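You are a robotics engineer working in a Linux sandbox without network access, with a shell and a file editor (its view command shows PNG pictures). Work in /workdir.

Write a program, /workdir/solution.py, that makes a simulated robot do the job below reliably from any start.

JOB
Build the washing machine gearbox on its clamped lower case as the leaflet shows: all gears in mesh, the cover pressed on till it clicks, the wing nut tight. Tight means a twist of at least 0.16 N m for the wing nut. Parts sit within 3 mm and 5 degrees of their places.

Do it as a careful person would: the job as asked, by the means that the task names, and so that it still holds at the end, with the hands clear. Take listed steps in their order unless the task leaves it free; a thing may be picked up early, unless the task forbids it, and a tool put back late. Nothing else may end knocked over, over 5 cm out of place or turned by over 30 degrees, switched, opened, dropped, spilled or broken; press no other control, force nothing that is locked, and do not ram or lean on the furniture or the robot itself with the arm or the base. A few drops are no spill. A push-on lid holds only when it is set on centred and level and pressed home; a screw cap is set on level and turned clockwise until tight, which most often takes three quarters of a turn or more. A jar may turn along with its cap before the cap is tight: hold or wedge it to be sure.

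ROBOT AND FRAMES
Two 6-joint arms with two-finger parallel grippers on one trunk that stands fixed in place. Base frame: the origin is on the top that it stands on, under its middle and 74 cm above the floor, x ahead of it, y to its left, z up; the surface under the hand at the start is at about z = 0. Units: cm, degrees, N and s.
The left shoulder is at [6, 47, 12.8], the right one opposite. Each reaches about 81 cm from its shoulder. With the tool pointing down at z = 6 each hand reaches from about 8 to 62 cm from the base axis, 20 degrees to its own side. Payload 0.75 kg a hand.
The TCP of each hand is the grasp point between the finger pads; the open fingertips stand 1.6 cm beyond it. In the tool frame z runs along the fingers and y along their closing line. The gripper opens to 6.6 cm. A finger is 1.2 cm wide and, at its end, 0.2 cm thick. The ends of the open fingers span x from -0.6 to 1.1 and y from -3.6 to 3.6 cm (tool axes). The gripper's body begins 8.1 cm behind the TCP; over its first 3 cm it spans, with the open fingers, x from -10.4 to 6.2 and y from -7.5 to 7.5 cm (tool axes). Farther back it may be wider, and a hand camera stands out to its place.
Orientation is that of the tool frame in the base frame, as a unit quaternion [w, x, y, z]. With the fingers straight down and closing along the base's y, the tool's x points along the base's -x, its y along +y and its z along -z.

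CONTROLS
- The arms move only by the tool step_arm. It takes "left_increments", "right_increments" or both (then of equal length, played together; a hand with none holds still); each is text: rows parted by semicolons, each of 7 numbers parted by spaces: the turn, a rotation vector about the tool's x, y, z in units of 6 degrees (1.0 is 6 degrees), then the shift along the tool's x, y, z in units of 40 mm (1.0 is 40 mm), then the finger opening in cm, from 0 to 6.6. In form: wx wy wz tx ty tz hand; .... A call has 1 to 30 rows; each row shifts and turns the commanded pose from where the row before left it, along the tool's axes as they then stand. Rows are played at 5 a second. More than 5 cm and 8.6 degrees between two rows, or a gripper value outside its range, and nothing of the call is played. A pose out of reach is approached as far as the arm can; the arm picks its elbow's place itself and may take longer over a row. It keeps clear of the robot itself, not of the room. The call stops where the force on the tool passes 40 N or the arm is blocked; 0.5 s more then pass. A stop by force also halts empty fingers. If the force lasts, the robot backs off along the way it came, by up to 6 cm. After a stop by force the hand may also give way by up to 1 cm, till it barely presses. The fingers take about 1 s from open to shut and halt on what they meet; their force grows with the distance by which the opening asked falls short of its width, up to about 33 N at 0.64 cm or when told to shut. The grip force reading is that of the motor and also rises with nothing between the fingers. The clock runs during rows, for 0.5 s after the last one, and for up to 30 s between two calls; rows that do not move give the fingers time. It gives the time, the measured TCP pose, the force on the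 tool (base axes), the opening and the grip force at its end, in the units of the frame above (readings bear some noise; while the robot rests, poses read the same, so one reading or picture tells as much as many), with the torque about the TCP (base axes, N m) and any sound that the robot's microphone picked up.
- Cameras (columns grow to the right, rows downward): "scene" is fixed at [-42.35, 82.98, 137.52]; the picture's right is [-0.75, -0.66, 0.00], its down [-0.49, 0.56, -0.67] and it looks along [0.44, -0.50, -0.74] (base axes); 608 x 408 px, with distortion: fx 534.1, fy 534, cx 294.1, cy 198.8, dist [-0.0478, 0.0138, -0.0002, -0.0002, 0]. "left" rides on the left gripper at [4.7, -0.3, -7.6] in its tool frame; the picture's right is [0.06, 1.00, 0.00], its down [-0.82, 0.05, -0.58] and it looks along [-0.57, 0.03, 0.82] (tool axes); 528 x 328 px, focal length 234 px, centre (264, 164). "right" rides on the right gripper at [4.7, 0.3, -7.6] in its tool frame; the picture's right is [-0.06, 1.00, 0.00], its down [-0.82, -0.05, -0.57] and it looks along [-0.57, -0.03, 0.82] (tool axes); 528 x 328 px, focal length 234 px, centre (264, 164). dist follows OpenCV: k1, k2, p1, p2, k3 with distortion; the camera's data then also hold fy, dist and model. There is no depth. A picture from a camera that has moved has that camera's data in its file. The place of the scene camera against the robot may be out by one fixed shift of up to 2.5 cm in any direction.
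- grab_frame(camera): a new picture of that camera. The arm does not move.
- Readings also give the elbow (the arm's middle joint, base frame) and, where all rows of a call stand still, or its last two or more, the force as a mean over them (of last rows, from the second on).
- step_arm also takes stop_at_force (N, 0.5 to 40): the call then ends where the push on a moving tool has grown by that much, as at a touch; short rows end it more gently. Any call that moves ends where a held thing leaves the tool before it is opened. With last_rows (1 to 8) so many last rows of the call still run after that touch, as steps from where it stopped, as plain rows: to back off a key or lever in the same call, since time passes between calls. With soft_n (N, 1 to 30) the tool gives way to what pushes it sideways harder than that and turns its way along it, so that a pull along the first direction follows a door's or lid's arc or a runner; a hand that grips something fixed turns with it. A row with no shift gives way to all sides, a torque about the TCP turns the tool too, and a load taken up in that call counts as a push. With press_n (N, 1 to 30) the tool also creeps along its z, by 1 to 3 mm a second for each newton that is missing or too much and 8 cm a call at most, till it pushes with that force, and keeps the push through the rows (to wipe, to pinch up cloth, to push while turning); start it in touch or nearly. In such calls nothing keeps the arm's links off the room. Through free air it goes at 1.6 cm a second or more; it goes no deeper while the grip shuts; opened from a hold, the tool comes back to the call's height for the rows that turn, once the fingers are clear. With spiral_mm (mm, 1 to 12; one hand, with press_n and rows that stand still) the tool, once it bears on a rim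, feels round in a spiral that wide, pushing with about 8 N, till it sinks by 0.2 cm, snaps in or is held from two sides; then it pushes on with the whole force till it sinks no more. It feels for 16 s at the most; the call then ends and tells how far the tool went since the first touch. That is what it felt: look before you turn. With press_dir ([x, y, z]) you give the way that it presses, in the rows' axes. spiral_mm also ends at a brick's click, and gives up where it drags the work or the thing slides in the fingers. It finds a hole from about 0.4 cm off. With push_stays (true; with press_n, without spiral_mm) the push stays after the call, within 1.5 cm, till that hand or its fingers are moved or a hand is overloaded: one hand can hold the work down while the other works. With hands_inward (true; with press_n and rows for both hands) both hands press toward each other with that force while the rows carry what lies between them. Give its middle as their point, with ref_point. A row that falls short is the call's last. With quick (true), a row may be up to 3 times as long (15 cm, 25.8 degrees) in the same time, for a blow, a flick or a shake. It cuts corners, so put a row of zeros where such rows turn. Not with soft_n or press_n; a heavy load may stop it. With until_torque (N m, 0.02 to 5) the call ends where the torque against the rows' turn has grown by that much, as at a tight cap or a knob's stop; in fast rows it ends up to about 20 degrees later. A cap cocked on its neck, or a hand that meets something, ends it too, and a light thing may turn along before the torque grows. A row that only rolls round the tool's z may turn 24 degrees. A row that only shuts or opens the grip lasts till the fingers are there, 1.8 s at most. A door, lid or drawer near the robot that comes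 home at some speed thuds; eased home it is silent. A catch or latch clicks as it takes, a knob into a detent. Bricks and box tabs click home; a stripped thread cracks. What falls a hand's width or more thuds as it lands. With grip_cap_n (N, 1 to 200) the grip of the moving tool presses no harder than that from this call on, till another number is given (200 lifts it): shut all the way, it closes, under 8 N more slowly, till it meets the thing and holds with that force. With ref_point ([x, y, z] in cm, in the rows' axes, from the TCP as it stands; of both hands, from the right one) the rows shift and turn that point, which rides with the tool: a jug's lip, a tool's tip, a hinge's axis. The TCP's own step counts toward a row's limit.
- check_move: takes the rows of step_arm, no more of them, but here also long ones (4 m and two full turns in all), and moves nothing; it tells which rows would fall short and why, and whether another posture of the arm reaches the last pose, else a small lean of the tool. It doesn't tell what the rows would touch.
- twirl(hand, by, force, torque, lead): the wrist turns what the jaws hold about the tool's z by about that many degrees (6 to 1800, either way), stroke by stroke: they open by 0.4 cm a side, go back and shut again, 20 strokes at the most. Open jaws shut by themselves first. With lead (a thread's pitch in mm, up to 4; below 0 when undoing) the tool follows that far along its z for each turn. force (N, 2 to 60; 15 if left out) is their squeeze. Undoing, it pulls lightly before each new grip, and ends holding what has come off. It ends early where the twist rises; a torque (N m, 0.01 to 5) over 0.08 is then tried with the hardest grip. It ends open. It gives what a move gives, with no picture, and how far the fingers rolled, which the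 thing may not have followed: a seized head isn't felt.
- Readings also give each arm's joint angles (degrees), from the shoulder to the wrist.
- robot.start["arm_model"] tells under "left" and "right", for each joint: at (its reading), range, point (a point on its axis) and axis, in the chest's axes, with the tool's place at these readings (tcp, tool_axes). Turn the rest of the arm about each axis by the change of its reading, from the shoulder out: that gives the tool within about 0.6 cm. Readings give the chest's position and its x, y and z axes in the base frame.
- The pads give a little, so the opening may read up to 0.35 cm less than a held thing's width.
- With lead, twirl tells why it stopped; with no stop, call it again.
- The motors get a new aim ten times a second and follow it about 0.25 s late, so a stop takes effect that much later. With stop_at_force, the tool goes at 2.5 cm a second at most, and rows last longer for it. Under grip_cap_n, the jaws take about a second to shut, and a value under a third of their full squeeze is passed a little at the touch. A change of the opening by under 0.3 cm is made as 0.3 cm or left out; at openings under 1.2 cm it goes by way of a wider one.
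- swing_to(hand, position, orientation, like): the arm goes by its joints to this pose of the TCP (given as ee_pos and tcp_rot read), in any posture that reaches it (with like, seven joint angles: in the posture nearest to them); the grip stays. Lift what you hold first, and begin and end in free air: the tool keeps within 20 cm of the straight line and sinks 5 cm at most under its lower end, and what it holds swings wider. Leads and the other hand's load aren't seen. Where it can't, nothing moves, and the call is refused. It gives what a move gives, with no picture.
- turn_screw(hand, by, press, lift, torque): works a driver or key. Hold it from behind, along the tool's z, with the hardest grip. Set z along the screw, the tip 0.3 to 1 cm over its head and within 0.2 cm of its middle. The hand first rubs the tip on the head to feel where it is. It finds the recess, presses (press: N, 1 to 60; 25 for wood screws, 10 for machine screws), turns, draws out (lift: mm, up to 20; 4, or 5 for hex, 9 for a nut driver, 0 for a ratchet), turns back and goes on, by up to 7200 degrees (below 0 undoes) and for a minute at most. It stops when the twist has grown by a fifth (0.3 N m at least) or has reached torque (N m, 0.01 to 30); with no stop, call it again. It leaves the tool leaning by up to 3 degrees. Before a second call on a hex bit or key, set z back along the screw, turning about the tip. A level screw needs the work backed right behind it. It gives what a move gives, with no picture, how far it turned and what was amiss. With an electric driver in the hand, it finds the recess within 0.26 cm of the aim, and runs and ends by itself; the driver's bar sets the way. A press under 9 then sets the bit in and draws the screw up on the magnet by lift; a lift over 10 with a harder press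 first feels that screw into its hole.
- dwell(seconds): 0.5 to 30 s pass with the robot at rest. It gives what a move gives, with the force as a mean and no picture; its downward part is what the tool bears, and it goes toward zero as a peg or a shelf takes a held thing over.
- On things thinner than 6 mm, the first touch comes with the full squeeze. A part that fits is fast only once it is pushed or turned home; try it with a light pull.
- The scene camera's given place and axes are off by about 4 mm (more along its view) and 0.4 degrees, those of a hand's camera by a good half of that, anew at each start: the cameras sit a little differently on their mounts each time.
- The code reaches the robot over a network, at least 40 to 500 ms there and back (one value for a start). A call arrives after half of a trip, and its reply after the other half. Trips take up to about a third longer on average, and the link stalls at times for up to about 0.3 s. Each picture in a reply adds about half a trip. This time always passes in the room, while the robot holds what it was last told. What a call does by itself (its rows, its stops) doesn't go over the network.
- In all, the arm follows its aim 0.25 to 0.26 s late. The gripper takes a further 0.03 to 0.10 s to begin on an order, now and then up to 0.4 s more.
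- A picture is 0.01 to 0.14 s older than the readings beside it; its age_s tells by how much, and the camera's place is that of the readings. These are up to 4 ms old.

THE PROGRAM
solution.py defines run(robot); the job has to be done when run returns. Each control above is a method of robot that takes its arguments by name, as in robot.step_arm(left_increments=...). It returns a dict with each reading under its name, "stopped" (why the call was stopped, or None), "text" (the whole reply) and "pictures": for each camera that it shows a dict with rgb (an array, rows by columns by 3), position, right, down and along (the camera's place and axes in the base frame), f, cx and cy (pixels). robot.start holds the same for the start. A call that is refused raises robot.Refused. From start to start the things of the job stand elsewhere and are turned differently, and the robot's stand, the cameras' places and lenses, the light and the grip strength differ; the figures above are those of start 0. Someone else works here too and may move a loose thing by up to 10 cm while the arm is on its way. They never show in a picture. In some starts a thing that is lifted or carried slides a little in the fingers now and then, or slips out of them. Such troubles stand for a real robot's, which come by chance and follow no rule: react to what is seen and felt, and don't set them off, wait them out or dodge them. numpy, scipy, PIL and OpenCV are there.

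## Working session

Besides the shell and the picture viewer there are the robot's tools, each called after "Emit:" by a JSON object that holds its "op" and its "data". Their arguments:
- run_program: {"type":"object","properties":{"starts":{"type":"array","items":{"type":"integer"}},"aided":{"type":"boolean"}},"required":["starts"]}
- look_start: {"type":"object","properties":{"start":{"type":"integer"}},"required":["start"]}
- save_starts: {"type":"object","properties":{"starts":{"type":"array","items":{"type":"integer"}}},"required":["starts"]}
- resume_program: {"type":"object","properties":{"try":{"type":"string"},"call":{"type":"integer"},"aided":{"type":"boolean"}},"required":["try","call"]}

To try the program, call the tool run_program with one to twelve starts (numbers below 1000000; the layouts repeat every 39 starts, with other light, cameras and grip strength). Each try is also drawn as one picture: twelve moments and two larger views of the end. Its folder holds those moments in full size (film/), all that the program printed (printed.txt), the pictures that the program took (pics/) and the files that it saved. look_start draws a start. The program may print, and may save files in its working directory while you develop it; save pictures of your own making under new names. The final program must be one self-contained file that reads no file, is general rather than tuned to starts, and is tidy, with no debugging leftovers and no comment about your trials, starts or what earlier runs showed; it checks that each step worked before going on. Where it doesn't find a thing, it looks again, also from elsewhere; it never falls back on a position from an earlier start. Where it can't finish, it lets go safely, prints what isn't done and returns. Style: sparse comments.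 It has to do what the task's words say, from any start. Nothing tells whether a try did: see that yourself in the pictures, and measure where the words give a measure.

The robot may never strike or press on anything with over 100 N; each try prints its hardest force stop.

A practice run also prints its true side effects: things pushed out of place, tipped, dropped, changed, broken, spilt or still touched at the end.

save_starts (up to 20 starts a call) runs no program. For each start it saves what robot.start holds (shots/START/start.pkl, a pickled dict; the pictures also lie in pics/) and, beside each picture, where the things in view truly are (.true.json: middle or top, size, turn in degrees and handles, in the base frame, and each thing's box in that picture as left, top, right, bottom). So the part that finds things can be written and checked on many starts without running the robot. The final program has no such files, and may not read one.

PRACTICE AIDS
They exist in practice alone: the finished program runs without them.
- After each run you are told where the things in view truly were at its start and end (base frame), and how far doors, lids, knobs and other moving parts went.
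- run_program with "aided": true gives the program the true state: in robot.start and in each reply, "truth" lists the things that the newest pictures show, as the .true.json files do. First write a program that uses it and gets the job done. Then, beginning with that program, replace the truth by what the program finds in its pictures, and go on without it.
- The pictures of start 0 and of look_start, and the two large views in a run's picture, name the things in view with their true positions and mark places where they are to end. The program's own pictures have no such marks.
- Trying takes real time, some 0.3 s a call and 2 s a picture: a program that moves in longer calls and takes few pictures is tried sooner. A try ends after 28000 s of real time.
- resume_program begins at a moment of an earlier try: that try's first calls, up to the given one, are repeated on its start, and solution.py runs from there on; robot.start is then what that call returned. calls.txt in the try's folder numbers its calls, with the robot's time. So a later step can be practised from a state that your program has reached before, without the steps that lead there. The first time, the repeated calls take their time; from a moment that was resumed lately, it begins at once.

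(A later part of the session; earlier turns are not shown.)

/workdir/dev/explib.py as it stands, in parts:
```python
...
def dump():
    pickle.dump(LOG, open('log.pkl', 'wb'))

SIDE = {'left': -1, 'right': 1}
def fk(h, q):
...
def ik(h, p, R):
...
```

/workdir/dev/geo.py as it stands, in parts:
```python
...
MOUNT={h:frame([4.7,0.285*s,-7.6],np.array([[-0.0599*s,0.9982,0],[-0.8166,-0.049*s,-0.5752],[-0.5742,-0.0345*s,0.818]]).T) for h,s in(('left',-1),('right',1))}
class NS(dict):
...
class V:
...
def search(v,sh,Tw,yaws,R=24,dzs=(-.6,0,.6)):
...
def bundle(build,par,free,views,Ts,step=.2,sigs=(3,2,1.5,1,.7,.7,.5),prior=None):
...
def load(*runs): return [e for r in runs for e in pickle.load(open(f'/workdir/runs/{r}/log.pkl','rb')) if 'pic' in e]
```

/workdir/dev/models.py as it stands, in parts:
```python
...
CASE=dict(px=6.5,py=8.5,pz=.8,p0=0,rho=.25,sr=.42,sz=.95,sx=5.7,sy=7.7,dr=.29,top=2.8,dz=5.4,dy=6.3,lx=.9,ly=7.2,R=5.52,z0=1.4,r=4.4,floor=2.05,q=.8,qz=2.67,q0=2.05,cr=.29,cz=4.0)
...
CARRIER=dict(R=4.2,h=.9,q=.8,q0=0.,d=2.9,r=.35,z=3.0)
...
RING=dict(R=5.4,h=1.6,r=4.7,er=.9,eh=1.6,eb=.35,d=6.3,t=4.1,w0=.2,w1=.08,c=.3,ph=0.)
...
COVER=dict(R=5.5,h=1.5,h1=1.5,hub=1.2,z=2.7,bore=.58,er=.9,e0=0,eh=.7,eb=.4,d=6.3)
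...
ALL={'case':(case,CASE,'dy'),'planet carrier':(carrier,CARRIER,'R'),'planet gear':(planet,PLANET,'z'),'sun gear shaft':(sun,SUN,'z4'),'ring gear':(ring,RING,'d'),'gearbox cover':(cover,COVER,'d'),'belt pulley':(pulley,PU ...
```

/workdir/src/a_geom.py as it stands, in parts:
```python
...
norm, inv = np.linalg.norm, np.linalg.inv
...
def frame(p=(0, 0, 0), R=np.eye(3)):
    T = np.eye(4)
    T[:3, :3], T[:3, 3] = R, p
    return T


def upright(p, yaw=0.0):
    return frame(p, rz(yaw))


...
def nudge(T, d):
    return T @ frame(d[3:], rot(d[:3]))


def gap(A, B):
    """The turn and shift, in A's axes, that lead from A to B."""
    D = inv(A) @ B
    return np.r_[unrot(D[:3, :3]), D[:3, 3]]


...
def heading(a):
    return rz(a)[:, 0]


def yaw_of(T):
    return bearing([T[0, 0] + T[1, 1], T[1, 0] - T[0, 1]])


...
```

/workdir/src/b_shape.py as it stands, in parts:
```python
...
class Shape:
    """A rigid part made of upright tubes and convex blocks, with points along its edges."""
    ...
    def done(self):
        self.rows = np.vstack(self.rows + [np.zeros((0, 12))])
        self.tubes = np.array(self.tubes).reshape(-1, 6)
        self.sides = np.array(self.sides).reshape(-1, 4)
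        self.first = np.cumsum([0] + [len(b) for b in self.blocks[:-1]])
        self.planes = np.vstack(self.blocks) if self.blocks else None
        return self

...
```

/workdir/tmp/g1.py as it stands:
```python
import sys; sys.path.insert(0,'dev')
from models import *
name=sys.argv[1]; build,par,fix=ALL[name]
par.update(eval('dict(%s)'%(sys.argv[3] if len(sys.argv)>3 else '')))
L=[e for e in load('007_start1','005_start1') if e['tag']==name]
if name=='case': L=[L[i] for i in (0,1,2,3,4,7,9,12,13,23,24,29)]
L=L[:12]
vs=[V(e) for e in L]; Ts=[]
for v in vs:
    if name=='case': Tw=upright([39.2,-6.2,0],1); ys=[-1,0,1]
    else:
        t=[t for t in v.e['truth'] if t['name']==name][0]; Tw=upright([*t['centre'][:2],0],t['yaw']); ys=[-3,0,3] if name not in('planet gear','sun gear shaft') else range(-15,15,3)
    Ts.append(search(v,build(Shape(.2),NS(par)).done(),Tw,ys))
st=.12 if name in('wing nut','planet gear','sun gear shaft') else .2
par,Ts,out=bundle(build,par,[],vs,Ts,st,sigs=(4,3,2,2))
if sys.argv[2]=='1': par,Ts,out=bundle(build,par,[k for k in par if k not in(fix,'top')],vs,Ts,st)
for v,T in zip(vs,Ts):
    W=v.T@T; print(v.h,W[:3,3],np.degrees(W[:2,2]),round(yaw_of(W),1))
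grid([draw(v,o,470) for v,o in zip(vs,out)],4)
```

View /workdir/tmp/b.png

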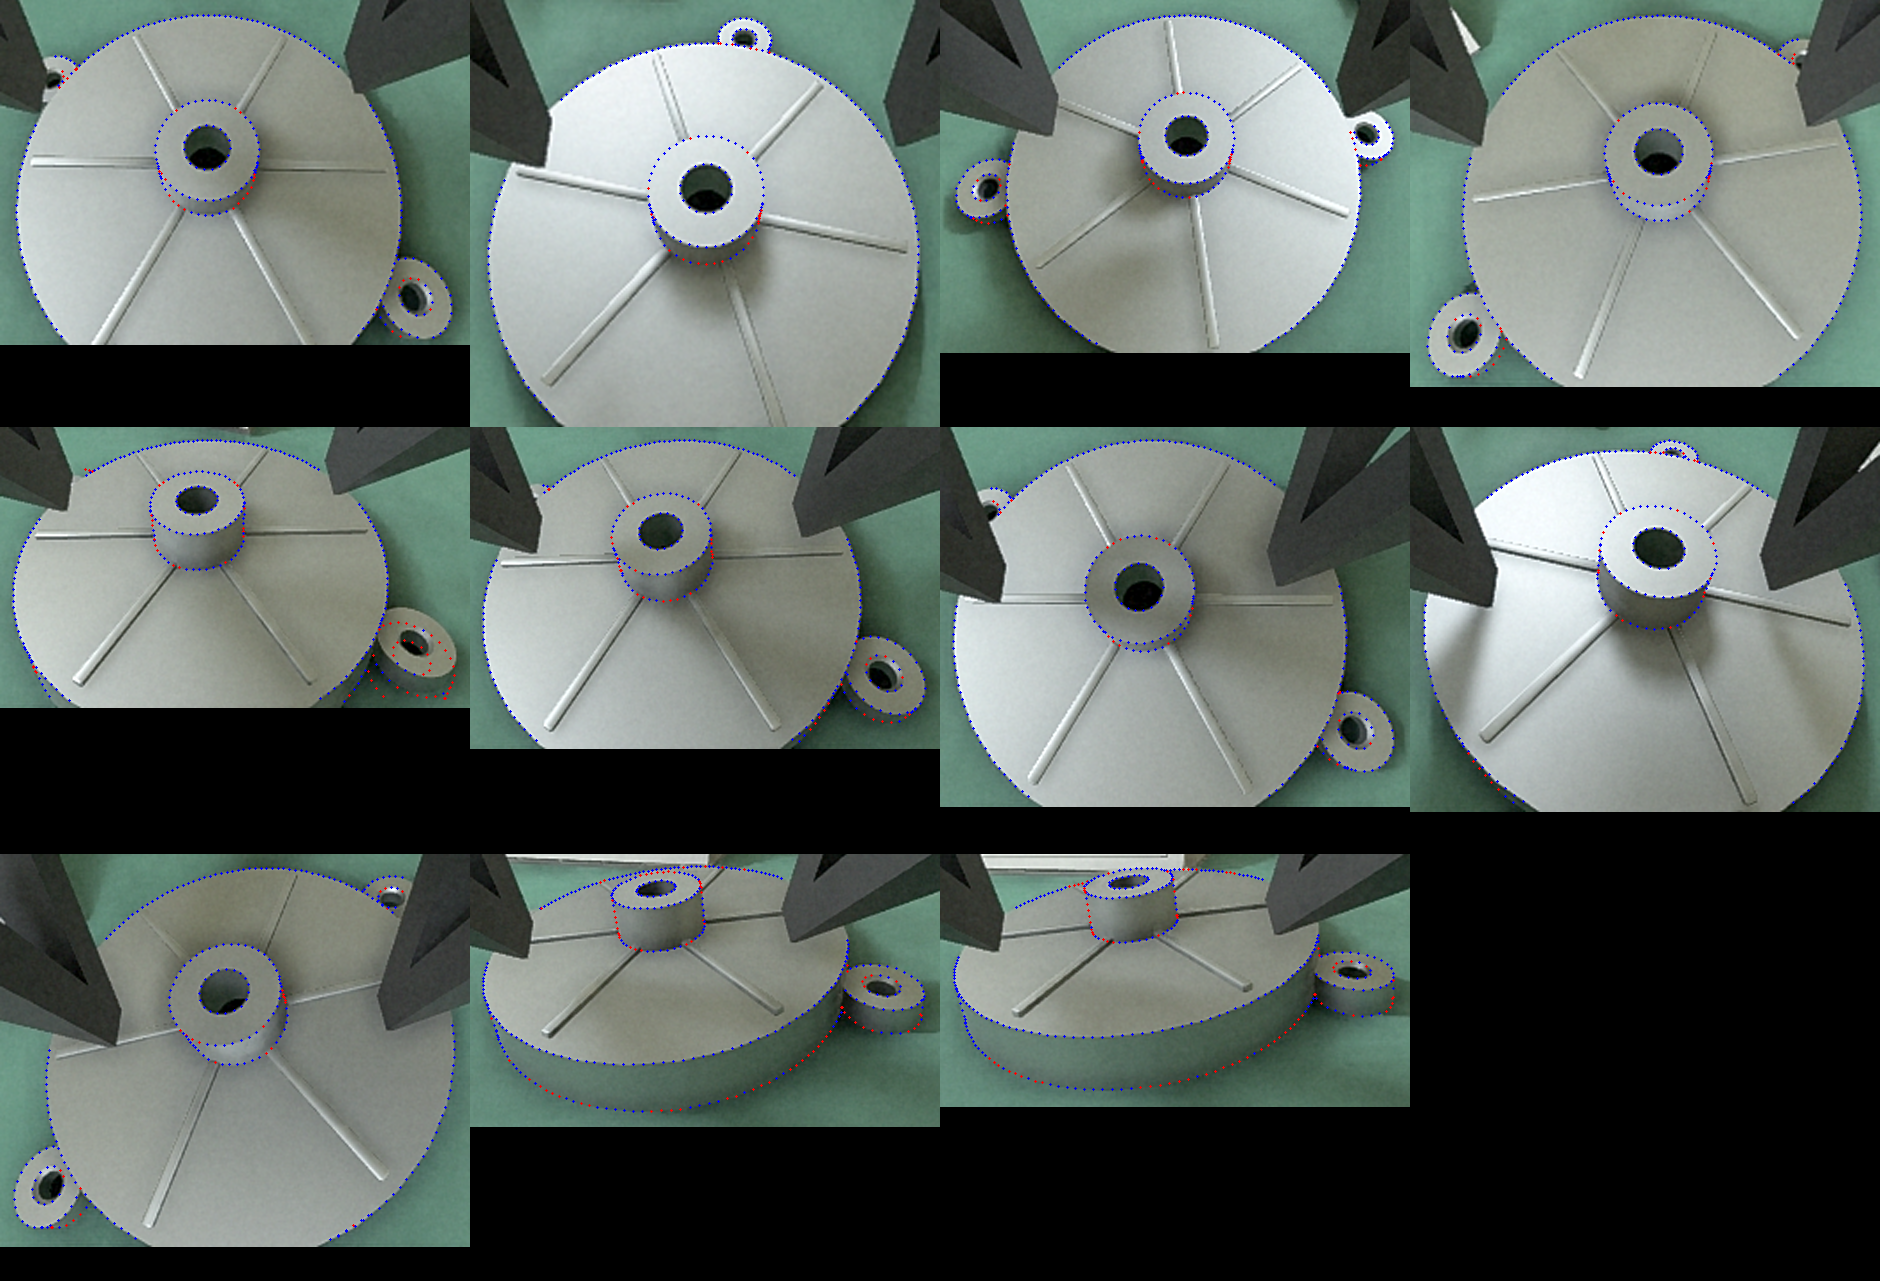

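View /workdir/tmp/a.png

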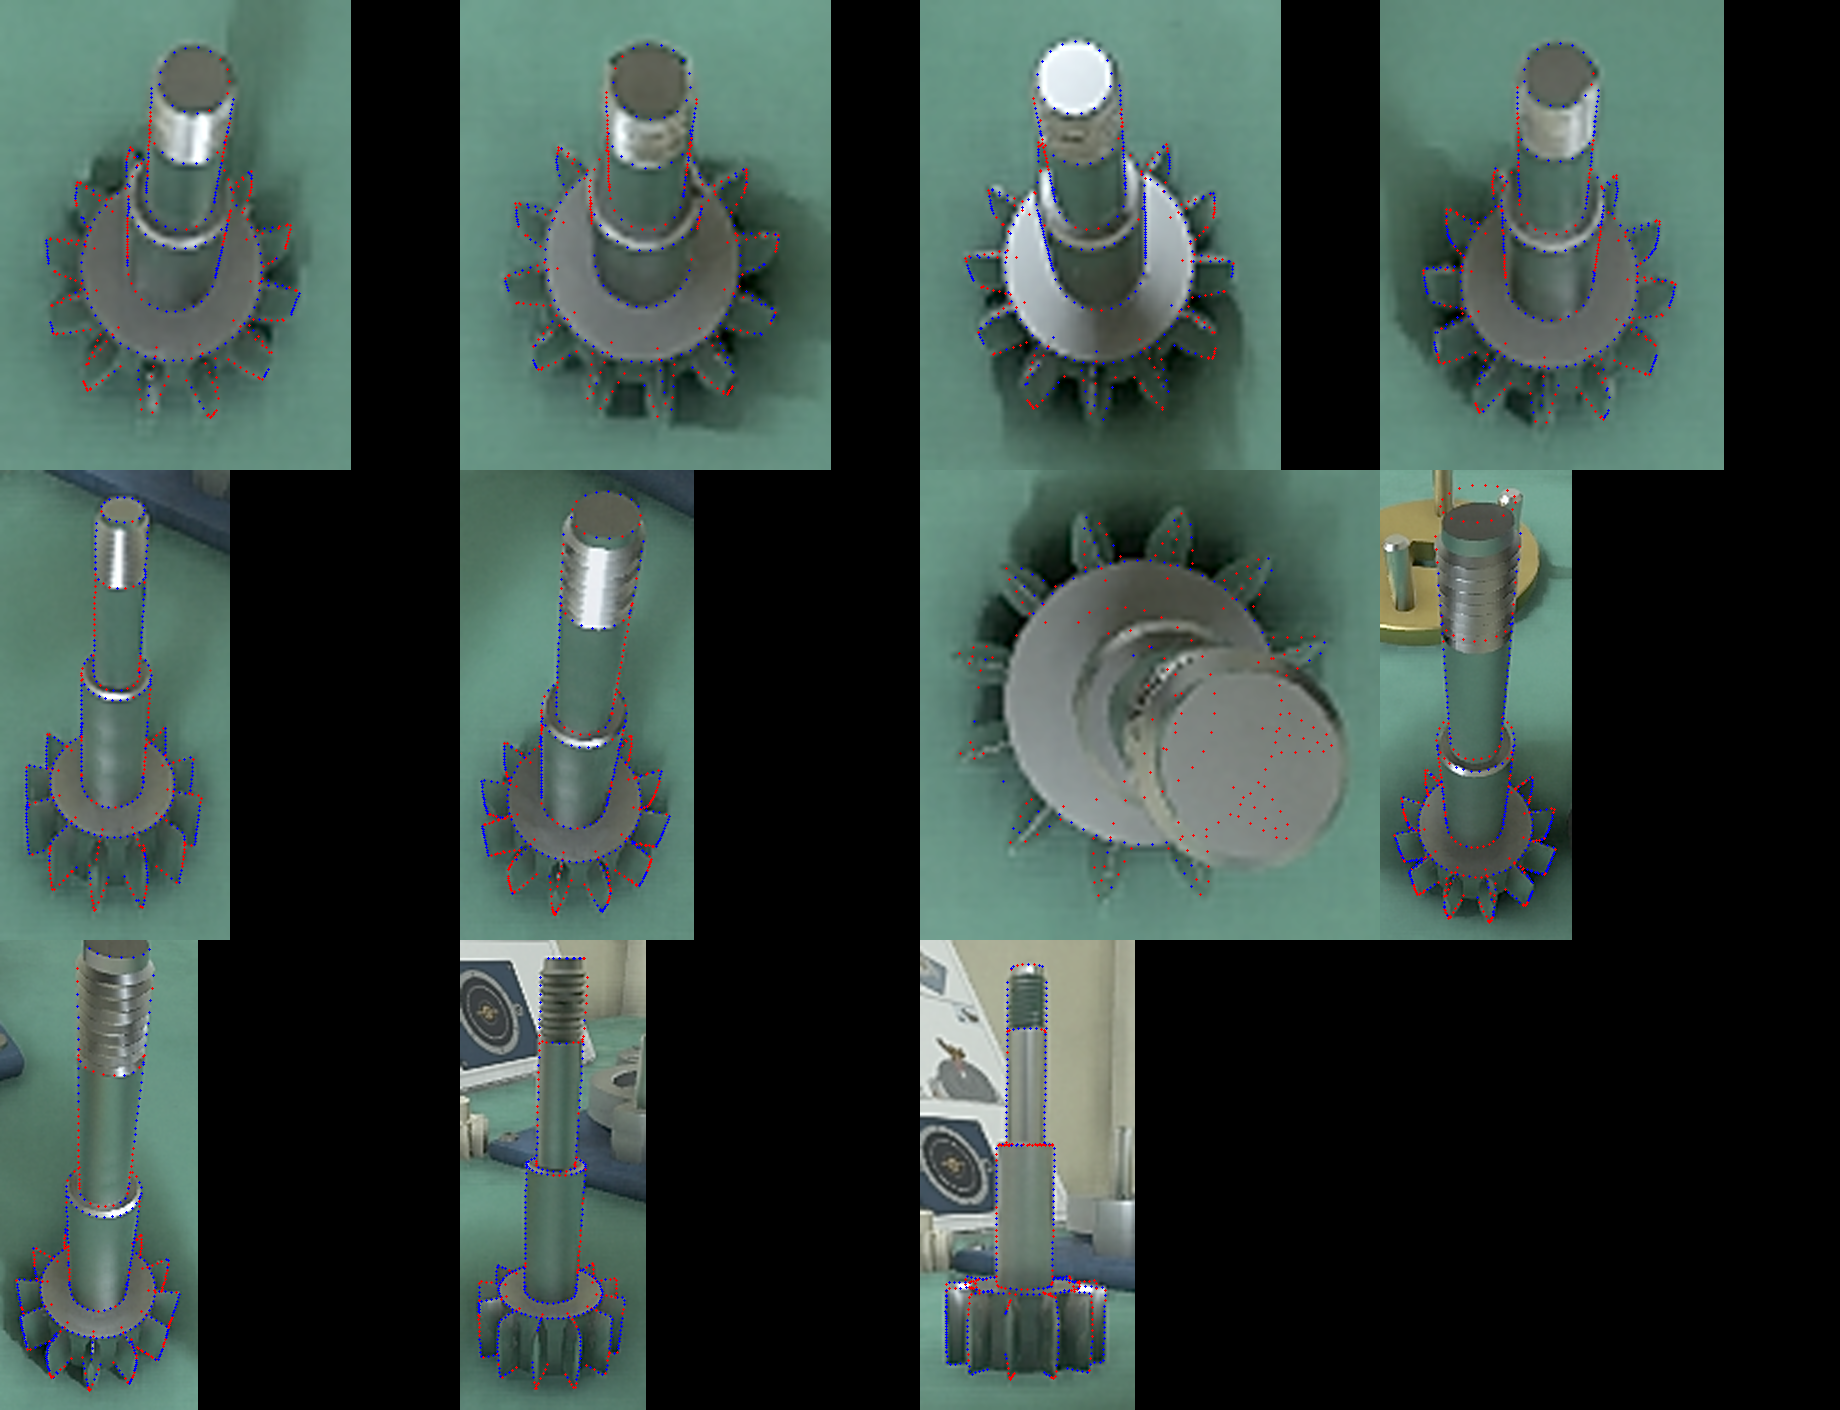

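```bash
cd /workdir && python3 tmp/g1.py "belt pulley" 1; cp tmp/a.png tmp/b.png && python3 tmp/g1.py "wing nut" 1; python3 -c "
import cv2
for n in 'ab':
    i=cv2.imread(f'tmp/{n}.png'); cv2.imwrite(f'tmp/{n}.png',cv2.resize(i,None,fx=.8,fy=.8,interpolation=cv2.INTER_AREA))"
```

```text
inl [0.744 0.754 0.728 0.74  0.715 0.709] rms [0.721 0.655 0.714 0.798 0.731 0.731]
h=1.080(0.025), r=3.235(0.002), web=0.557(0.025), hub=1.425(0.002), z=2.073(0.027), bore=0.393(0.004)
inl [0.651 0.647 0.655 0.631 0.646 0.646] rms [0.26  0.29  0.244 0.266 0.259 0.267]
right [ 20.785 -31.536   0.607] [0.094 0.847] 175.8
right [ 20.9   -31.465   0.62 ] [0.066 0.672] 176.1
right [ 20.703 -31.567   0.614] [0.305 0.732] 176.1
right [ 20.869 -31.556   0.549] [-0.093  0.906] 176.1
right [ 20.665 -31.559   0.479] [-0.381  0.785] 172.4
right [ 20.615 -31.549   0.431] [-0.358  0.712] 172.4
inl [0.643 0.633 0.613 0.643 0.657 0.689 0.674 0.637 0.624 0.65  0.639] rms [0.653 0.727 0.775 0.664 0.757 0.762 0.711 0.755 0.708 0.828 0.904]
R=0.875(0.002), h=1.227(0.014), bore=0.431(0.002), t=0.173(0.001), z0=0.083(0.033), x1=1.341(0.036), z1=0.385(0.036), z2=1.249(0.016), z3=2.247(0.020), x4=1.469(0.008), z5=1.055(0.018)
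inl [0.579 0.53  0.582 0.587 0.633 0.588 0.596 0.57  0.526 0.588 0.62 ] rms [0.294 0.271 0.251 0.277 0.251 0.404 0.345 0.256 0.321 0.256 0.247]
right [ 37.119 -40.837  -0.526] [0.315 2.997] -119.7
right [ 36.671 -40.488  -0.38 ] [0.766 2.079] -118.9
right [ 36.273 -40.726  -0.473] [-0.253  1.299] -119.2
right [ 36.976 -41.228  -0.487] [-1.37  -0.186] -118.4
right [ 37.195 -40.612  -0.329] [0.499 1.94 ] -119.7
right [ 37.058 -40.886  -0.622] [-1.947  1.98 ] -119.0
right [ 36.67  -41.033  -0.636] [4.491 5.713] -118.2
right [ 36.556 -40.553  -0.368] [1.511 1.79 ] -118.6
right [ 36.855 -41.31   -0.436] [-0.682 -0.088] -118.7
right [ 37.155 -40.712  -0.41 ] [0.468 2.268] -119.6
right [ 37.345 -40.381  -0.333] [0.169 1.7  ] -119.3
```

View /workdir/tmp/b.png

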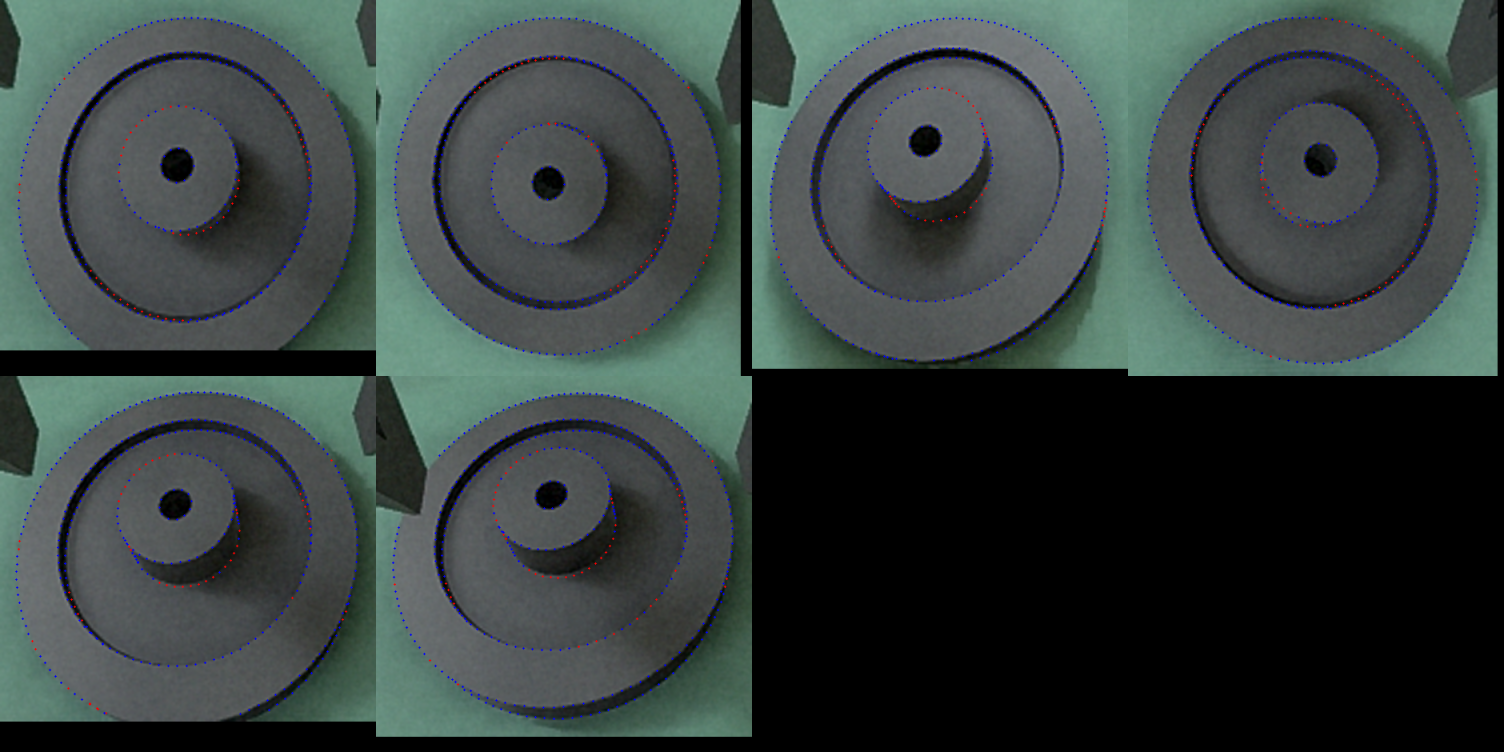

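View /workdir/tmp/a.png

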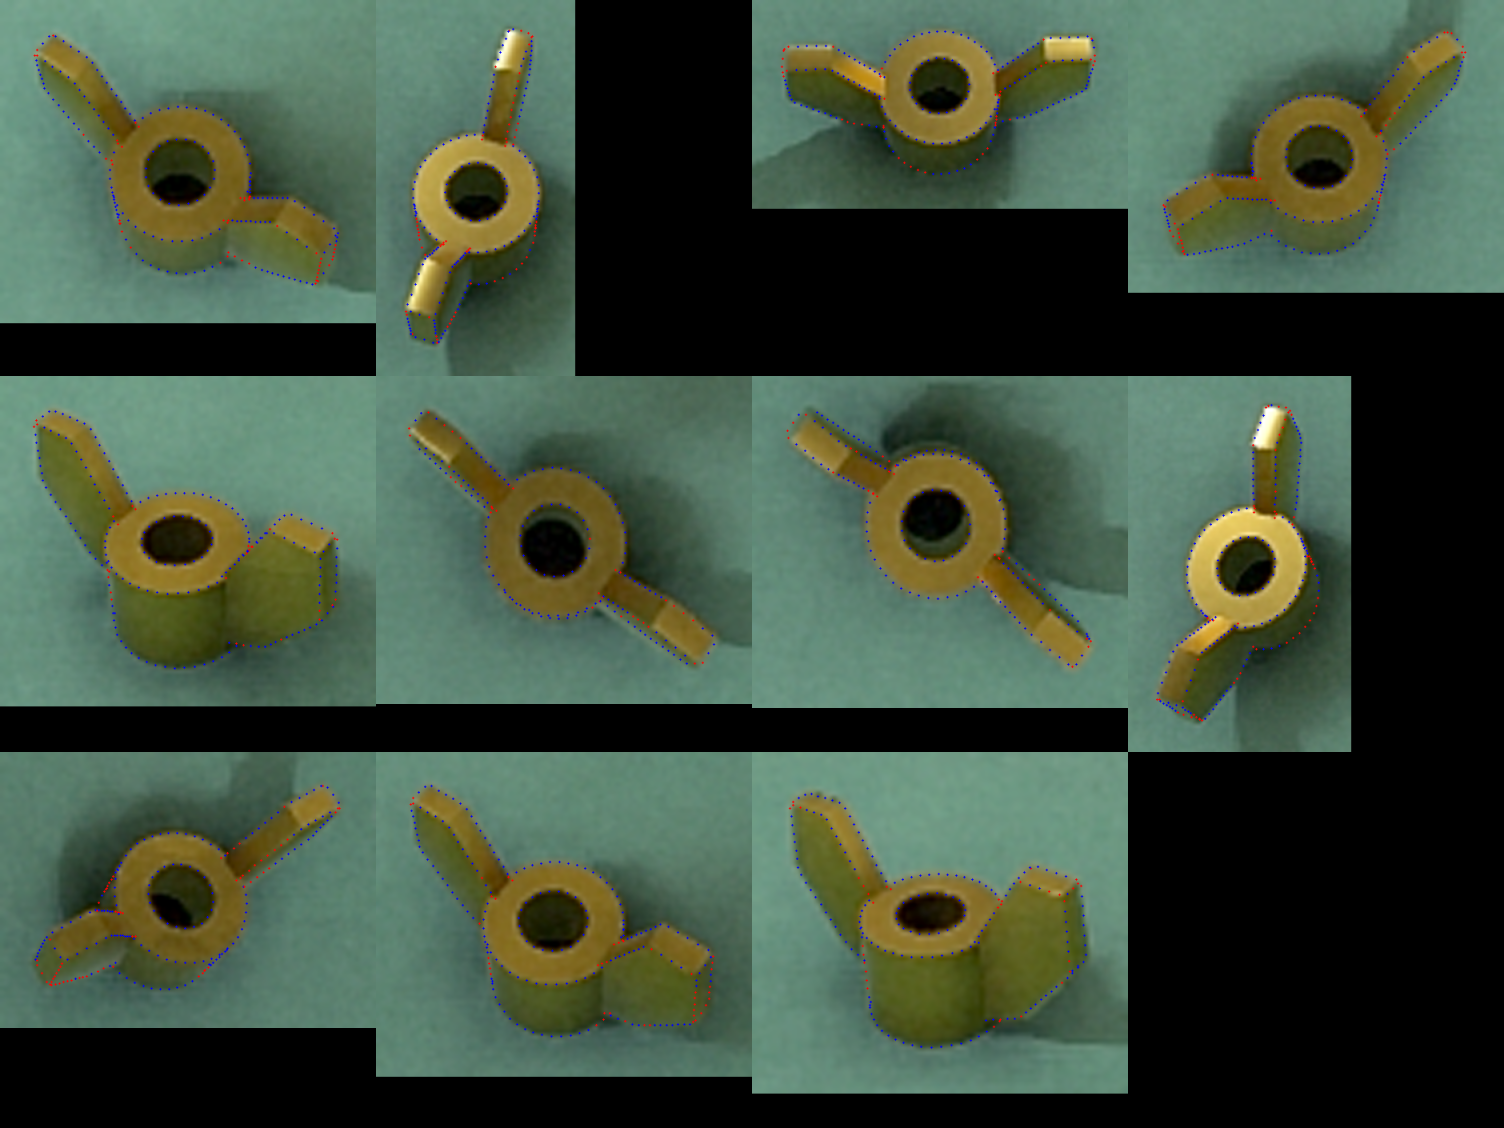

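```bash
cd /workdir && cat > tmp/g2.py <<'EOF'
import sys; sys.path.insert(0,'dev')
from models import *
CASE.update(px=6.38,py=8.39,pz=.75,p0=-.1,rho=.02,sr=.414,sz=.963,sx=5.706,sy=7.703,dr=.288,dz=5.33,lx=.895,R=5.506,z0=1.407,r=4.376,q=.818,qz=2.667,cr=.293,cz=3.94)
RING.update(R=5.486,r=4.774,eb=.418,t=4.298,w0=.273,w1=.097,c=.38)
COVER.update(R=5.485,h=1.3,h1=1.3,hub=1.397,z=2.695,bore=.619,eh=.7,eb=.417)
CARRIER.update(h=.78,q=.824,d=3.02,r=.393,z=3.0)
out=[]
for name in ('case','gearbox cover','ring gear','planet carrier'):
    build,par,fix=ALL[name]
    LL=pickle.load(open('runs/007_start1/log.pkl','rb'))
    for k,e in enumerate(LL):
        if e['tag']!=name: continue
        v=V(e)
        if name=='case': Tw=upright([39.2,-6.2,0],1); ys=[-1,0,1] if v.h=='right' else [-4,-2,0,2,4]
        else:
            t=[t for t in v.e['truth'] if t['name']==name][0]; Tw=upright([*t['centre'][:2],0],t['yaw']); ys=[-1,0,1] if v.h=='right' else [-4,-2,0,2,4]
        T=search(v,build(Shape(.2),NS(par)).done(),Tw,ys)
        _,Ts,o=bundle(build,par,[],[v],[T],.2,sigs=(3,2,1,.7,.5))
        W=v.T@Ts[0]; print('  ',name,v.h,W[:3,3],np.degrees(W[:2,2]),round(yaw_of(W),1))
        out.append(dict(name=name,h=v.h,T=Ts[0],cam=v.T,read=e['read'],inl=o[0][3].mean(),mv=LL[k-1]))
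pickle.dump(out,open('tmp/obs7.pkl','wb'))
p=e['pic'] if 'pic' in e else v.e['pic']; print({k:x for k,x in p.items() if k!='rgb'}); print(v.e['read'])
EOF
python3 tmp/g2.py | grep -v '^inl'
python3 - <<'EOF'
import json,glob
for t in json.load(open(glob.glob('/workdir/shots/0/pics/*scene.true.json')[0])): print(t) if isinstance(t,dict) and t['name'] in('belt pulley','wing nut','leaflet','planet carrier') else None
EOF
```

```text
   case right [39.02  -6.106 -0.093] [-0.418  1.332] 1.1
   case right [38.689 -6.118 -0.112] [-0.532  1.297] 1.1
   case right [38.576 -6.451 -0.161] [-0.226  1.333] 1.2
   case right [39.156 -6.381 -0.115] [-0.35   1.139] 1.2
   case right [38.927 -5.943 -0.081] [-0.414  1.478] 1.4
   case right [39.021 -6.195 -0.076] [-0.637  1.663] 0.9
   case right [39.149 -6.3   -0.146] [-0.47   1.219] 1.1
   case right [39.157 -6.391 -0.105] [-0.424  1.271] 1.1
   case right [38.801 -6.212 -0.015] [-0.298  2.456] 1.1
   case right [38.626 -6.533 -0.182] [-0.561  1.584] 1.1
   case right [38.968 -6.694 -0.167] [-0.686  1.113] 1.1
   case right [38.927 -6.662 -0.125] [-0.457  1.204] 1.2
   case right [39.156 -6.297 -0.117] [-0.447  1.208] 1.2
   case right [38.795 -6.064 -0.069] [-0.506  1.247] 1.1
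   case right [38.881 -6.156 -0.201] [-1.034  1.671] 0.9
   case left [40.062 -6.952  1.684] [-1.546  2.091] 3.1
   case left [39.57  -7.124  1.253] [-1.526  2.608] 2.7
   case left [39.611 -7.003  1.341] [-1.227  2.077] 2.9
   case left [39.161 -6.861  1.368] [-1.01   2.555] 3.0
   gearbox cover right [ 47.508 -23.413  -0.133] [0.138 1.148] -94.7
   gearbox cover right [ 47.21  -23.283  -0.154] [0.097 1.144] -94.7
   gearbox cover right [ 47.002 -23.548  -0.149] [0.022 1.207] -94.7
   gearbox cover right [ 47.527 -23.714  -0.163] [0.148 1.08 ] -94.7
   gearbox cover right [ 47.503 -23.214  -0.151] [-0.03  1.37] -94.6
   ring gear left [53.869 32.016  0.139] [-2.624  0.336] -104.7
   ring gear left [53.805 31.794  0.121] [-2.341  0.449] -104.7
   ring gear left [53.943 31.639  0.138] [-2.681  0.685] -104.8
   ring gear left [54.098 32.022  0.141] [-2.645  0.482] -104.8
   ring gear left [53.669 32.015  0.552] [-2.277  1.621] -105.0
   planet carrier left [45.08  15.894  0.068] [-2.195  1.515] 98.3
   planet carrier left [44.928 15.758  0.034] [-2.486  1.707] 98.2
   planet carrier left [44.982 15.589  0.05 ] [-2.026  1.534] 98.3
   planet carrier left [45.225 15.823  0.045] [-2.272  1.749] 98.3
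   planet carrier left [44.887 15.995  0.53 ] [-1.898  2.651] 97.9
{'position': array([37.67, 21.86, 10.53]), 'right': array([ 0.573,  0.819, -0.022]), 'down': array([ 0.432, -0.279,  0.858]), 'along': array([ 0.696, -0.501, -0.514]), 'f': 233.7, 'cx': 264.0, 'cy': 164.0, 'age_s': 0.027}
{'stopped': None, 'text': "t: 192.3\nleft_ee_pos: [43.65, 17.53, 5.55]\nleft_tcp_rot: [0.197, 0.32, 0.924, -0.067]\nleft_contact_force: [5.3, -4.9, -0.6]\nleft_mean force: [5.23, -4.5, -1.67]\nleft_wrist_torque: [0.09, 0.19, 0.01]\nleft_width: 6.6\nleft_grip_force: 0.0\nleft_joint angles: [38.1, 16.7, 0.0, 105.6, -0.1, 33.7, -0.1]\nleft_elbow: [17.3, 38.19, 39.81]\nright_ee_pos: [32.09, -34.92, 21.96]\nright_tcp_rot: [-0.002, 0.002, 1.0, -0.002]\nright_contact_force: [2.0, 1.0, -0.3]\nright_mean force: [1.69, 1.24, -0.47]\nright_wrist_torque: [0.03, -0.02, -0.02]\nright_width: 6.6\nright_grip_force: 0.0\nright_joint angles: [24.9, -13.3, 0.0, 106.0, 0.0, 87.6, 25.1]\nright_elbow: [4.99, -47.5, 43.39]\nleft joints allow a turn about the tool's z of: [170.0, -170.0]\nchest position: [-0.01, -0.01, 12.81]\nchest axes: [[1.0, 0.0, 0.0], [0.0, 1.0, 0.0], [0.0, 0.0, 1.0]]", 't': 192.3, 'left_ee_pos': [43.65, 17.53, 5.55], 'left_tcp_rot': [0.197, 0.32, 0.924, -0.067], 'left_contact_force': [5.3, -4.9, -0.6], 'left_mean force': [5.23, -4.5, -1.67], 'left_wrist_torque': [0.09, 0.19, 0.01], 'left_width': 6.6, 'left_grip_force': 0.0, 'left_joint angles': [38.1, 16.7, 0.0, 105.6, -0.1, 33.7, -0.1], 'left_elbow': [17.3, 38.19, 39.81], 'right_ee_pos': [32.09, -34.92, 21.96], 'right_tcp_rot': [-0.002, 0.002, 1.0, -0.002], 'right_contact_force': [2.0, 1.0, -0.3], 'right_mean force': [1.69, 1.24, -0.47], 'right_wrist_torque': [0.03, -0.02, -0.02], 'right_width': 6.6, 'right_grip_force': 0.0, 'right_joint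 angles': [24.9, -13.3, 0.0, 106.0, 0.0, 87.6, 25.1], 'right_elbow': [4.99, -47.5, 43.39], "left joints allow a turn about the tool's z of": [170.0, -170.0], 'chest position': [-0.01, -0.01, 12.81], 'chest axes': [[1.0, 0.0, 0.0], [0.0, 1.0, 0.0], [0.0, 0.0, 1.0]]}
```

```bash
cd /workdir && cat > tmp/g3.py <<'EOF'
import sys; sys.path.insert(0,'dev')
from geo import *
import explib as X
O=pickle.load(open('tmp/obs7.pkl','rb'))
def FK(h,q): return frame(*X.fk(h,q))
for h in ('right','left'):
    obs=[o for o in O if o['h']==h]
    names=sorted({o['name'] for o in obs})
    for o in obs:
        tool=o['cam']@inv(frame(MOUNT[h][:3,3],Rotation.from_matrix(MOUNT[h][:3,:3]).as_matrix()))
        o['q']=X.ik(h,tool[:3,3],tool[:3,:3]); o['qc']=X.ik(h,*o['mv']['cmd']); o['tool']=tool
    def model(x,o):
        q=o['q']; T=FK(h,q); r=np.hypot(T[0,3]-6,abs(T[1,3]+47*X.SIDE[h]))
        a1=np.radians(q[1]+11.2); a2=np.radians(q[1]+q[2]); 
        rad=heading(X.SIDE[h]*q[0]); l3=T[:3,2]@rad
        d=x[:6].copy(); d[1]+=x[12]*np.sin(a1)+x[13]*np.sin(a2); d[2]+=x[14]*np.sin(a2); d[4]+=x[15]*l3
        e=q-o['qc']; d+=x[16:22]*np.clip((e-[0,1.45*r/50,.42,0,0,0])/[.17,1.2,.5,.2,.2,.2],-1,1)
        return nudge(FK(h,q+d),x[6:12])@inv(FK(h,q))@o['cam']@o['T']
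    for use in (0,1,2):
        sg=np.r_[[2.]*6,.3,.3,.3,.25,.25,.25,[1. if use else 1e-4]*4,[.3 if use>1 else 1e-4]*6]
        def res(x):
            r=[gap(upright([*x[22+3*names.index(o['name']):][:2],0],x[24+3*names.index(o['name'])]),model(x,o))/[.3,.3,.1,.04,.04,.04] for o in obs]
            return np.r_[np.ravel(r),x[:22]/sg]
        x0=np.r_[np.zeros(22),np.ravel([[*(W:=[o['cam']@o['T'] for o in obs if o['name']==n][0])[:2,3],yaw_of(W)] for n in names])]
        s=least_squares(res,x0,loss='soft_l1',f_scale=1.5)
        R=s.fun[:-22].reshape(-1,6)*[.3,.3,.1,.04,.04,.04]
        print(h,use,'q',s.x[:6],'m',s.x[6:12],'g',s.x[12:16],'b',s.x[16:22],'\n   rms',R.std(0))
    for o,r in zip(obs,R): print(o['name'][:6],r,(o['q']-o['qc']).round(2),o['q'].round(0), (o['tool'][:3,3]-o['read'][h+'_ee_pos']).round(2))
EOF
python3 tmp/g3.py; python3 -c "
import json,glob
d=json.load(open(glob.glob('/workdir/shots/0/pics/*scene.true.json')[0])); print(str(d)[:2500])"
```

```text
right 0 q [ 0.    -0.057  0.139  0.975 -0.75   1.344] m [ 0.018 -0.071  0.028  0.3   -0.037 -0.13 ] g [0. 0. 0. 0.] b [-0.  0. -0.  0.  0. -0.] 
   rms [0.253 0.167 0.055 0.018 0.029 0.044]
right 1 q [-0.    -0.25  -0.394  0.976 -0.674  1.372] m [ 0.027 -0.082  0.028  0.304 -0.037 -0.154] g [-0.186  0.552  0.207  0.209] b [-0.  0. -0.  0. -0. -0.] 
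   rms [0.258 0.177 0.056 0.02  0.024 0.037]
right 2 q [-0.    -0.294 -0.416  1.    -0.676  1.411] m [ 0.018 -0.078  0.029  0.304 -0.034 -0.126] g [0.021 0.398 0.266 0.245] b [-0.034  0.036 -0.027  0.043 -0.021 -0.012] 
   rms [0.259 0.183 0.056 0.02  0.018 0.033]
case [-0.091 -0.128 -0.025 -0.004  0.005  0.018] [-0.15  0.45  0.06 -0.06 -0.02 -0.13] [50. 40. 53. -0. 85. -0.] [-0.01  0.02  0.  ]
case [-0.02  -0.146 -0.032 -0.001  0.003 -0.012] [-0.12  0.9  -0.13  0.06  0.17  0.25] [ 50.  41.  53.   0.  86. -70.] [ 0.02  0.04 -0.03]
case [-0.13   0.207  0.023  0.    -0.017 -0.056] [-0.09  0.99 -0.17  0.    0.28 -0.03] [  50.   41.   53.    0.   86. -140.] [ 0.04  0.03 -0.02]
case [-0.002 -0.084  0.018  0.035  0.013 -0.011] [-0.03  1.03  0.27 -0.07  0.03 -0.05] [50. 41. 53. -0. 85. 70.] [0.03 0.04 0.02]
case [ 0.004  0.286 -0.022 -0.001 -0.016  0.026] [ 0.02  2.6  -0.39 -0.04  0.41  0.32] [50. 21. 93. -0. 41.  0.] [-0.02  0.04  0.03]
case [-0.424 -0.352 -0.093  0.001  0.006  0.019] [ 0.06  0.94 -0.37 -0.    0.34  0.12] [50. 41. 40. -0. 98.  0.] [-0.01  0.04  0.01]
case [-0.074 -0.177 -0.001  0.004 -0.002 -0.06 ] [ 0.04  1.57  0.3   0.03 -0.2  -0.27] [50. 41. 48.  0. 91. 45.] [-0.01  0.04 -0.01]
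case [-0.021  0.059  0.025 -0.031  0.009 -0.011] [ 0.01  2.6  -0.11 -0.02  0.24  0.01] [50. 26. 63. -0. 82. 45.] [0.   0.01 0.01]
case [-1.102  0.266  0.095 -0.047 -0.024  0.102] [ 0.02  2.36  0.18 -0.01  0.11  0.41] [ 50.  26.  63.  -0.  82. -45.] [-0.01  0.04  0.03]
case [-0.302  0.083  0.099 -0.02  -0.008  0.011] [-0.01  2.27  0.28 -0.01 -0.01  0.16] [  50.   26.   63.   -0.   82. -135.] [ 0.    0.05 -0.  ]
case [ 0.076 -0.114  0.02  -0.015  0.044  0.015] [ 0.03  2.07 -0.03 -0.06  0.1  -0.07] [ 50.  25.  63.  -0.  82. 135.] [-0.    0.05  0.02]
case [-0.067 -0.089  0.043  0.014 -0.026  0.022] [-0.05  0.35  0.71  0.05 -0.29 -0.13] [ 50.  40.  53.   0.  85. 135.] [-0.01  0.02  0.01]
case [-0.01  -0.182  0.033  0.027 -0.01   0.002] [-0.04  0.56  0.43  0.02  0.02  0.27] [50. 40. 53.  0. 85. 45.] [-0.    0.02  0.  ]
case [ 0.028 -0.166 -0.071  0.008 -0.008  0.029] [-0.03  0.85 -0.2   0.02  0.48  0.15] [ 50.  41.  53.   0.  86. -45.] [-0.01  0.03  0.  ]
case [-0.231 -0.31  -0.133  0.025  0.041 -0.026] [ 0.08  2.34 -0.39 -0.27  0.54  0.25] [ 50.  10.  82.  -0.  69. -45.] [0.03 0.06 0.01]
gearbo [ 0.068  0.115 -0.009  0.019 -0.011  0.001] [ 0.14  0.29 -0.32 -0.05  0.25 -0.15] [30. 27. 81. -0. 71. -0.] [-0.02  0.01 -0.02]
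gearbo [ 0.034  0.153  0.051 -0.008  0.005 -0.013] [ 0.04  0.47  0.01 -0.07  0.06  0.1 ] [ 30.  27.  81.  -0.  70. -70.] [ 0.02  0.03 -0.01]
gearbo [ 0.026  0.047 -0.01  -0.01   0.001 -0.003] [0.04 0.58 0.02 0.01 0.01 0.1 ] [  30.   27.   81.    0.   70. -140.] [0.   0.04 0.  ]
gearbo [ 0.018  0.08  -0.046 -0.021 -0.017 -0.019] [ 0.03  0.63  0.24  0.04 -0.07 -0.51] [30. 27. 82.  0. 70. 69.] [-0.01  0.04 -0.02]
gearbo [-0.027  0.203  0.014  0.021  0.021 -0.013] [ 0.11  2.22 -0.3  -0.6   0.5   0.83] [ 30.  14. 110.  -1.  32.   1.] [ 0.    0.03 -0.02]
left 0 q [ 0.    -1.157  1.581  0.146  2.33  -2.853] m [ 0.037  0.13   0.047 -0.162 -0.12   0.319] g [-0.  0.  0. -0.] b [-0. -0.  0. -0.  0. -0.] 
   rms [0.214 0.165 0.08  0.042 0.044 0.095]
left 1 q [-0.    -0.075 -0.411  0.179  2.553 -2.755] m [ 0.03  -0.018  0.046 -0.139 -0.122  0.054] g [-0.707  0.519  0.657  0.154] b [-0.  0.  0. -0.  0. -0.] 
   rms [0.197 0.162 0.079 0.024 0.041 0.085]
left 2 q [ 0.    -0.303 -0.118  0.158  2.585 -2.432] m [ 0.02  -0.004  0.043 -0.128 -0.131  0.138] g [-0.498  0.478  0.463  0.23 ] b [-0.024  0.025  0.12  -0.011  0.13  -0.045] 
   rms [0.205 0.197 0.077 0.034 0.04  0.056]
case [ 0.366  0.168  0.094  0.026  0.002 -0.061] [-0.33  1.9   0.82  0.09 -0.37  0.19] [53.  2. 85.  0. 83.  0.] [-0.01 -0.01 -0.06]
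case [-0.068  0.079 -0.188  0.014 -0.132  0.015] [-0.12  0.37  0.28 -0.07  0.8  -0.08] [55. 15. 78. -0. 76. -0.] [ 0.01 -0.01 -0.06]
case [ 0.395  0.671  0.018 -0.104  0.059  0.119] [ 0.13  0.21  0.9   0.    0.18 -0.19] [49. 18. 77.  0. 74. -0.] [-0.    0.01 -0.06]
case [0.15  0.128 0.02  0.015 0.011 0.069] [ 0.04  2.18  1.23 -0.09 -0.28  0.22] [66. 14. 76. -0. 82.  0.] [-0.   -0.   -0.04]
ring g [ 0.029  0.244  0.039 -0.025  0.017  0.01 ] [ 0.17  0.32  0.51  0.03 -0.45 -0.02] [17. 32. 75.  0. 72. -0.] [-0.01  0.03 -0.08]
ring g [-0.341  0.044  0.088  0.024  0.007  0.008] [ 0.06  0.66  0.38  0.02  0.06 -0.2 ] [17. 32. 74.  0. 73. 70.] [-0.    0.   -0.07]
ring g [ 0.009 -0.085 -0.054  0.02  -0.011  0.026] [ 0.08  0.65  0.36 -0.16  0.11  0.11] [ 17.  32.  74.  -0.  73. 140.] [-0.04 -0.   -0.06]
ring g [-0.038  0.076 -0.118 -0.037 -0.004  0.042] [ 0.04  0.79  0.26 -0.12  0.04  0.55] [ 17.  32.  74.  -0.  73. -69.] [-0.01  0.02 -0.06]
ring g [-0.189 -0.132  0.03   0.013 -0.01   0.034] [ 0.09  2.64 -0.17 -0.02  0.25 -0.24] [ 17.  18. 105.  -0.  33.  -0.] [ 0.01  0.   -0.04]
planet [ 0.104  0.016  0.022 -0.009  0.017 -0.013] [-0.12  0.24 -0.25 -0.06  0.59 -0.09] [38. 30. 75. -0. 74. -0.] [-0.02 -0.   -0.08]
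planet [-0.212  0.279 -0.016 -0.026 -0.024 -0.065] [-0.06  0.52  0.06 -0.09  0.08 -0.23] [38. 30. 75. -0. 73. 70.] [-0.02 -0.01 -0.09]
planet [ 0.262 -0.009  0.072  0.022  0.015 -0.082] [-0.04  0.6   0.32 -0.11  0.07 -0.11] [ 38.  30.  76.  -0.  73. 140.] [-0.01 -0.02 -0.09]
planet [ 0.033  0.283 -0.003  0.001  0.012 -0.07 ] [-0.04  0.69  0.18  0.01  0.02  0.28] [ 38.  31.  75.   0.  73. -70.] [-0.02  0.02 -0.11]
planet [-0.057  0.314 -0.076  0.011 -0.021 -0.024] [ 0.07  2.69 -0.32 -0.14  0.41  0.01] [ 38.  17. 106.  -0.  34.   0.] [ 0.01  0.   -0.05]
{'time_s': 0.0, 'things': [{'name': 'planet carrier', 'centre': [31.4, 9.4, 1.6], 'size': [8.4, 8.4, 3.1], 'yaw': -66.0, 'tilt': 0, 'foot_top_z': [0.0, 3.1], 'box': [260, 229, 282, 253]}, {'name': 'planet gear', 'centre': [29.1, 20.6, 1.2], 'size': [3.4, 3.4, 2.4], 'yaw': -68.0, 'tilt': 0, 'foot_top_z': [0.0, 2.4], 'box': [247, 263, 255, 273]}, {'name': 'planet gear', 'centre': [30.4, -2.4, 1.2], 'size': [3.4, 3.4, 2.4], 'yaw': -14.0, 'tilt': 0, 'foot_top_z': [0.0, 2.4], 'box': [290, 216, 301, 227]}, {'name': 'planet gear', 'centre': [14.5, 9.4, 1.2], 'size': [3.4, 3.4, 2.4], 'yaw': 40.0, 'tilt': 0, 'foot_top_z': [0.0, 2.4], 'box': [304, 264, 315, 276]}, {'name': 'planet gear', 'centre': [27.4, -12.6, 1.2], 'size': [3.4, 3.4, 2.4], 'yaw': 21.0, 'tilt': 0, 'foot_top_z': [0.0, 2.4], 'box': [317, 203, 327, 213]}, {'name': 'sun gear shaft', 'centre': [19.9, -0.1, 4.0], 'size': [3.4, 3.4, 8.0], 'yaw': -171.0, 'tilt': 0, 'foot_top_z': [0.0, 8.0], 'box': [310, 227, 321, 247]}, {'name': 'ring gear', 'centre': [45.6, 26.4, 0.8], 'size': [14.4, 10.8, 1.6], 'yaw': 55.0, 'tilt': 0, 'foot_top_z': [0.0, 1.6], 'box': [175, 234, 217, 266]}, {'name': 'belt pulley', 'centre': [27.4, -23.2, 1.1], 'size': [9.0, 8.6, 2.2], 'yaw': -93.0, 'tilt':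 0, 'foot_top_z': [0.0, 2.2], 'box': [328, 180, 354, 201]}, {'name': 'gearbox cover', 'centre': [40.1, -29.2, 1.4], 'size': [14.4, 11.0, 2.7], 'yaw': -98.0, 'tilt': 0, 'foot_top_z': [0.0, 2.7], 'box': [309, 153, 339, 177]}, {'name': 'wing nut', 'centre': [18.8, -27.0, 1.1], 'size': [4.2, 1.7, 2.2], 'yaw': -15.0, 'tilt': 0, 'foot_top_z': [0.0, 2.2], 'box': [364, 190, 372, 200]}, {'name': 'leaflet', 'centre': [62.6, -7.0, 13.3], 'size': [42.0, 19.3, 26.5], 'yaw': -88.0, 'tilt': 0, 'foot_top_z': [0.0, 26.5], 'box': [170, 76, 294, 217]}, {'name': 'buzzer', 'centre': [42.7, 45.5, 1.8], 'size': [1.6, 1.6, 2.0], 'yaw': -90.0, 'tilt': 0, 'foot_top_z': [0.8, 2.8], 'box': [154, 289, 160, 295]}, {'name': 'white relay', 'centre': [37.7, 46.7, 1.9], 'size': [1.9, 1.6, 2.2], 'yaw': -90.0, 'tilt': 0, 'foot_top_z': [0.8, 3.0], 'box': [160, 300, 169, 309]}]}
```

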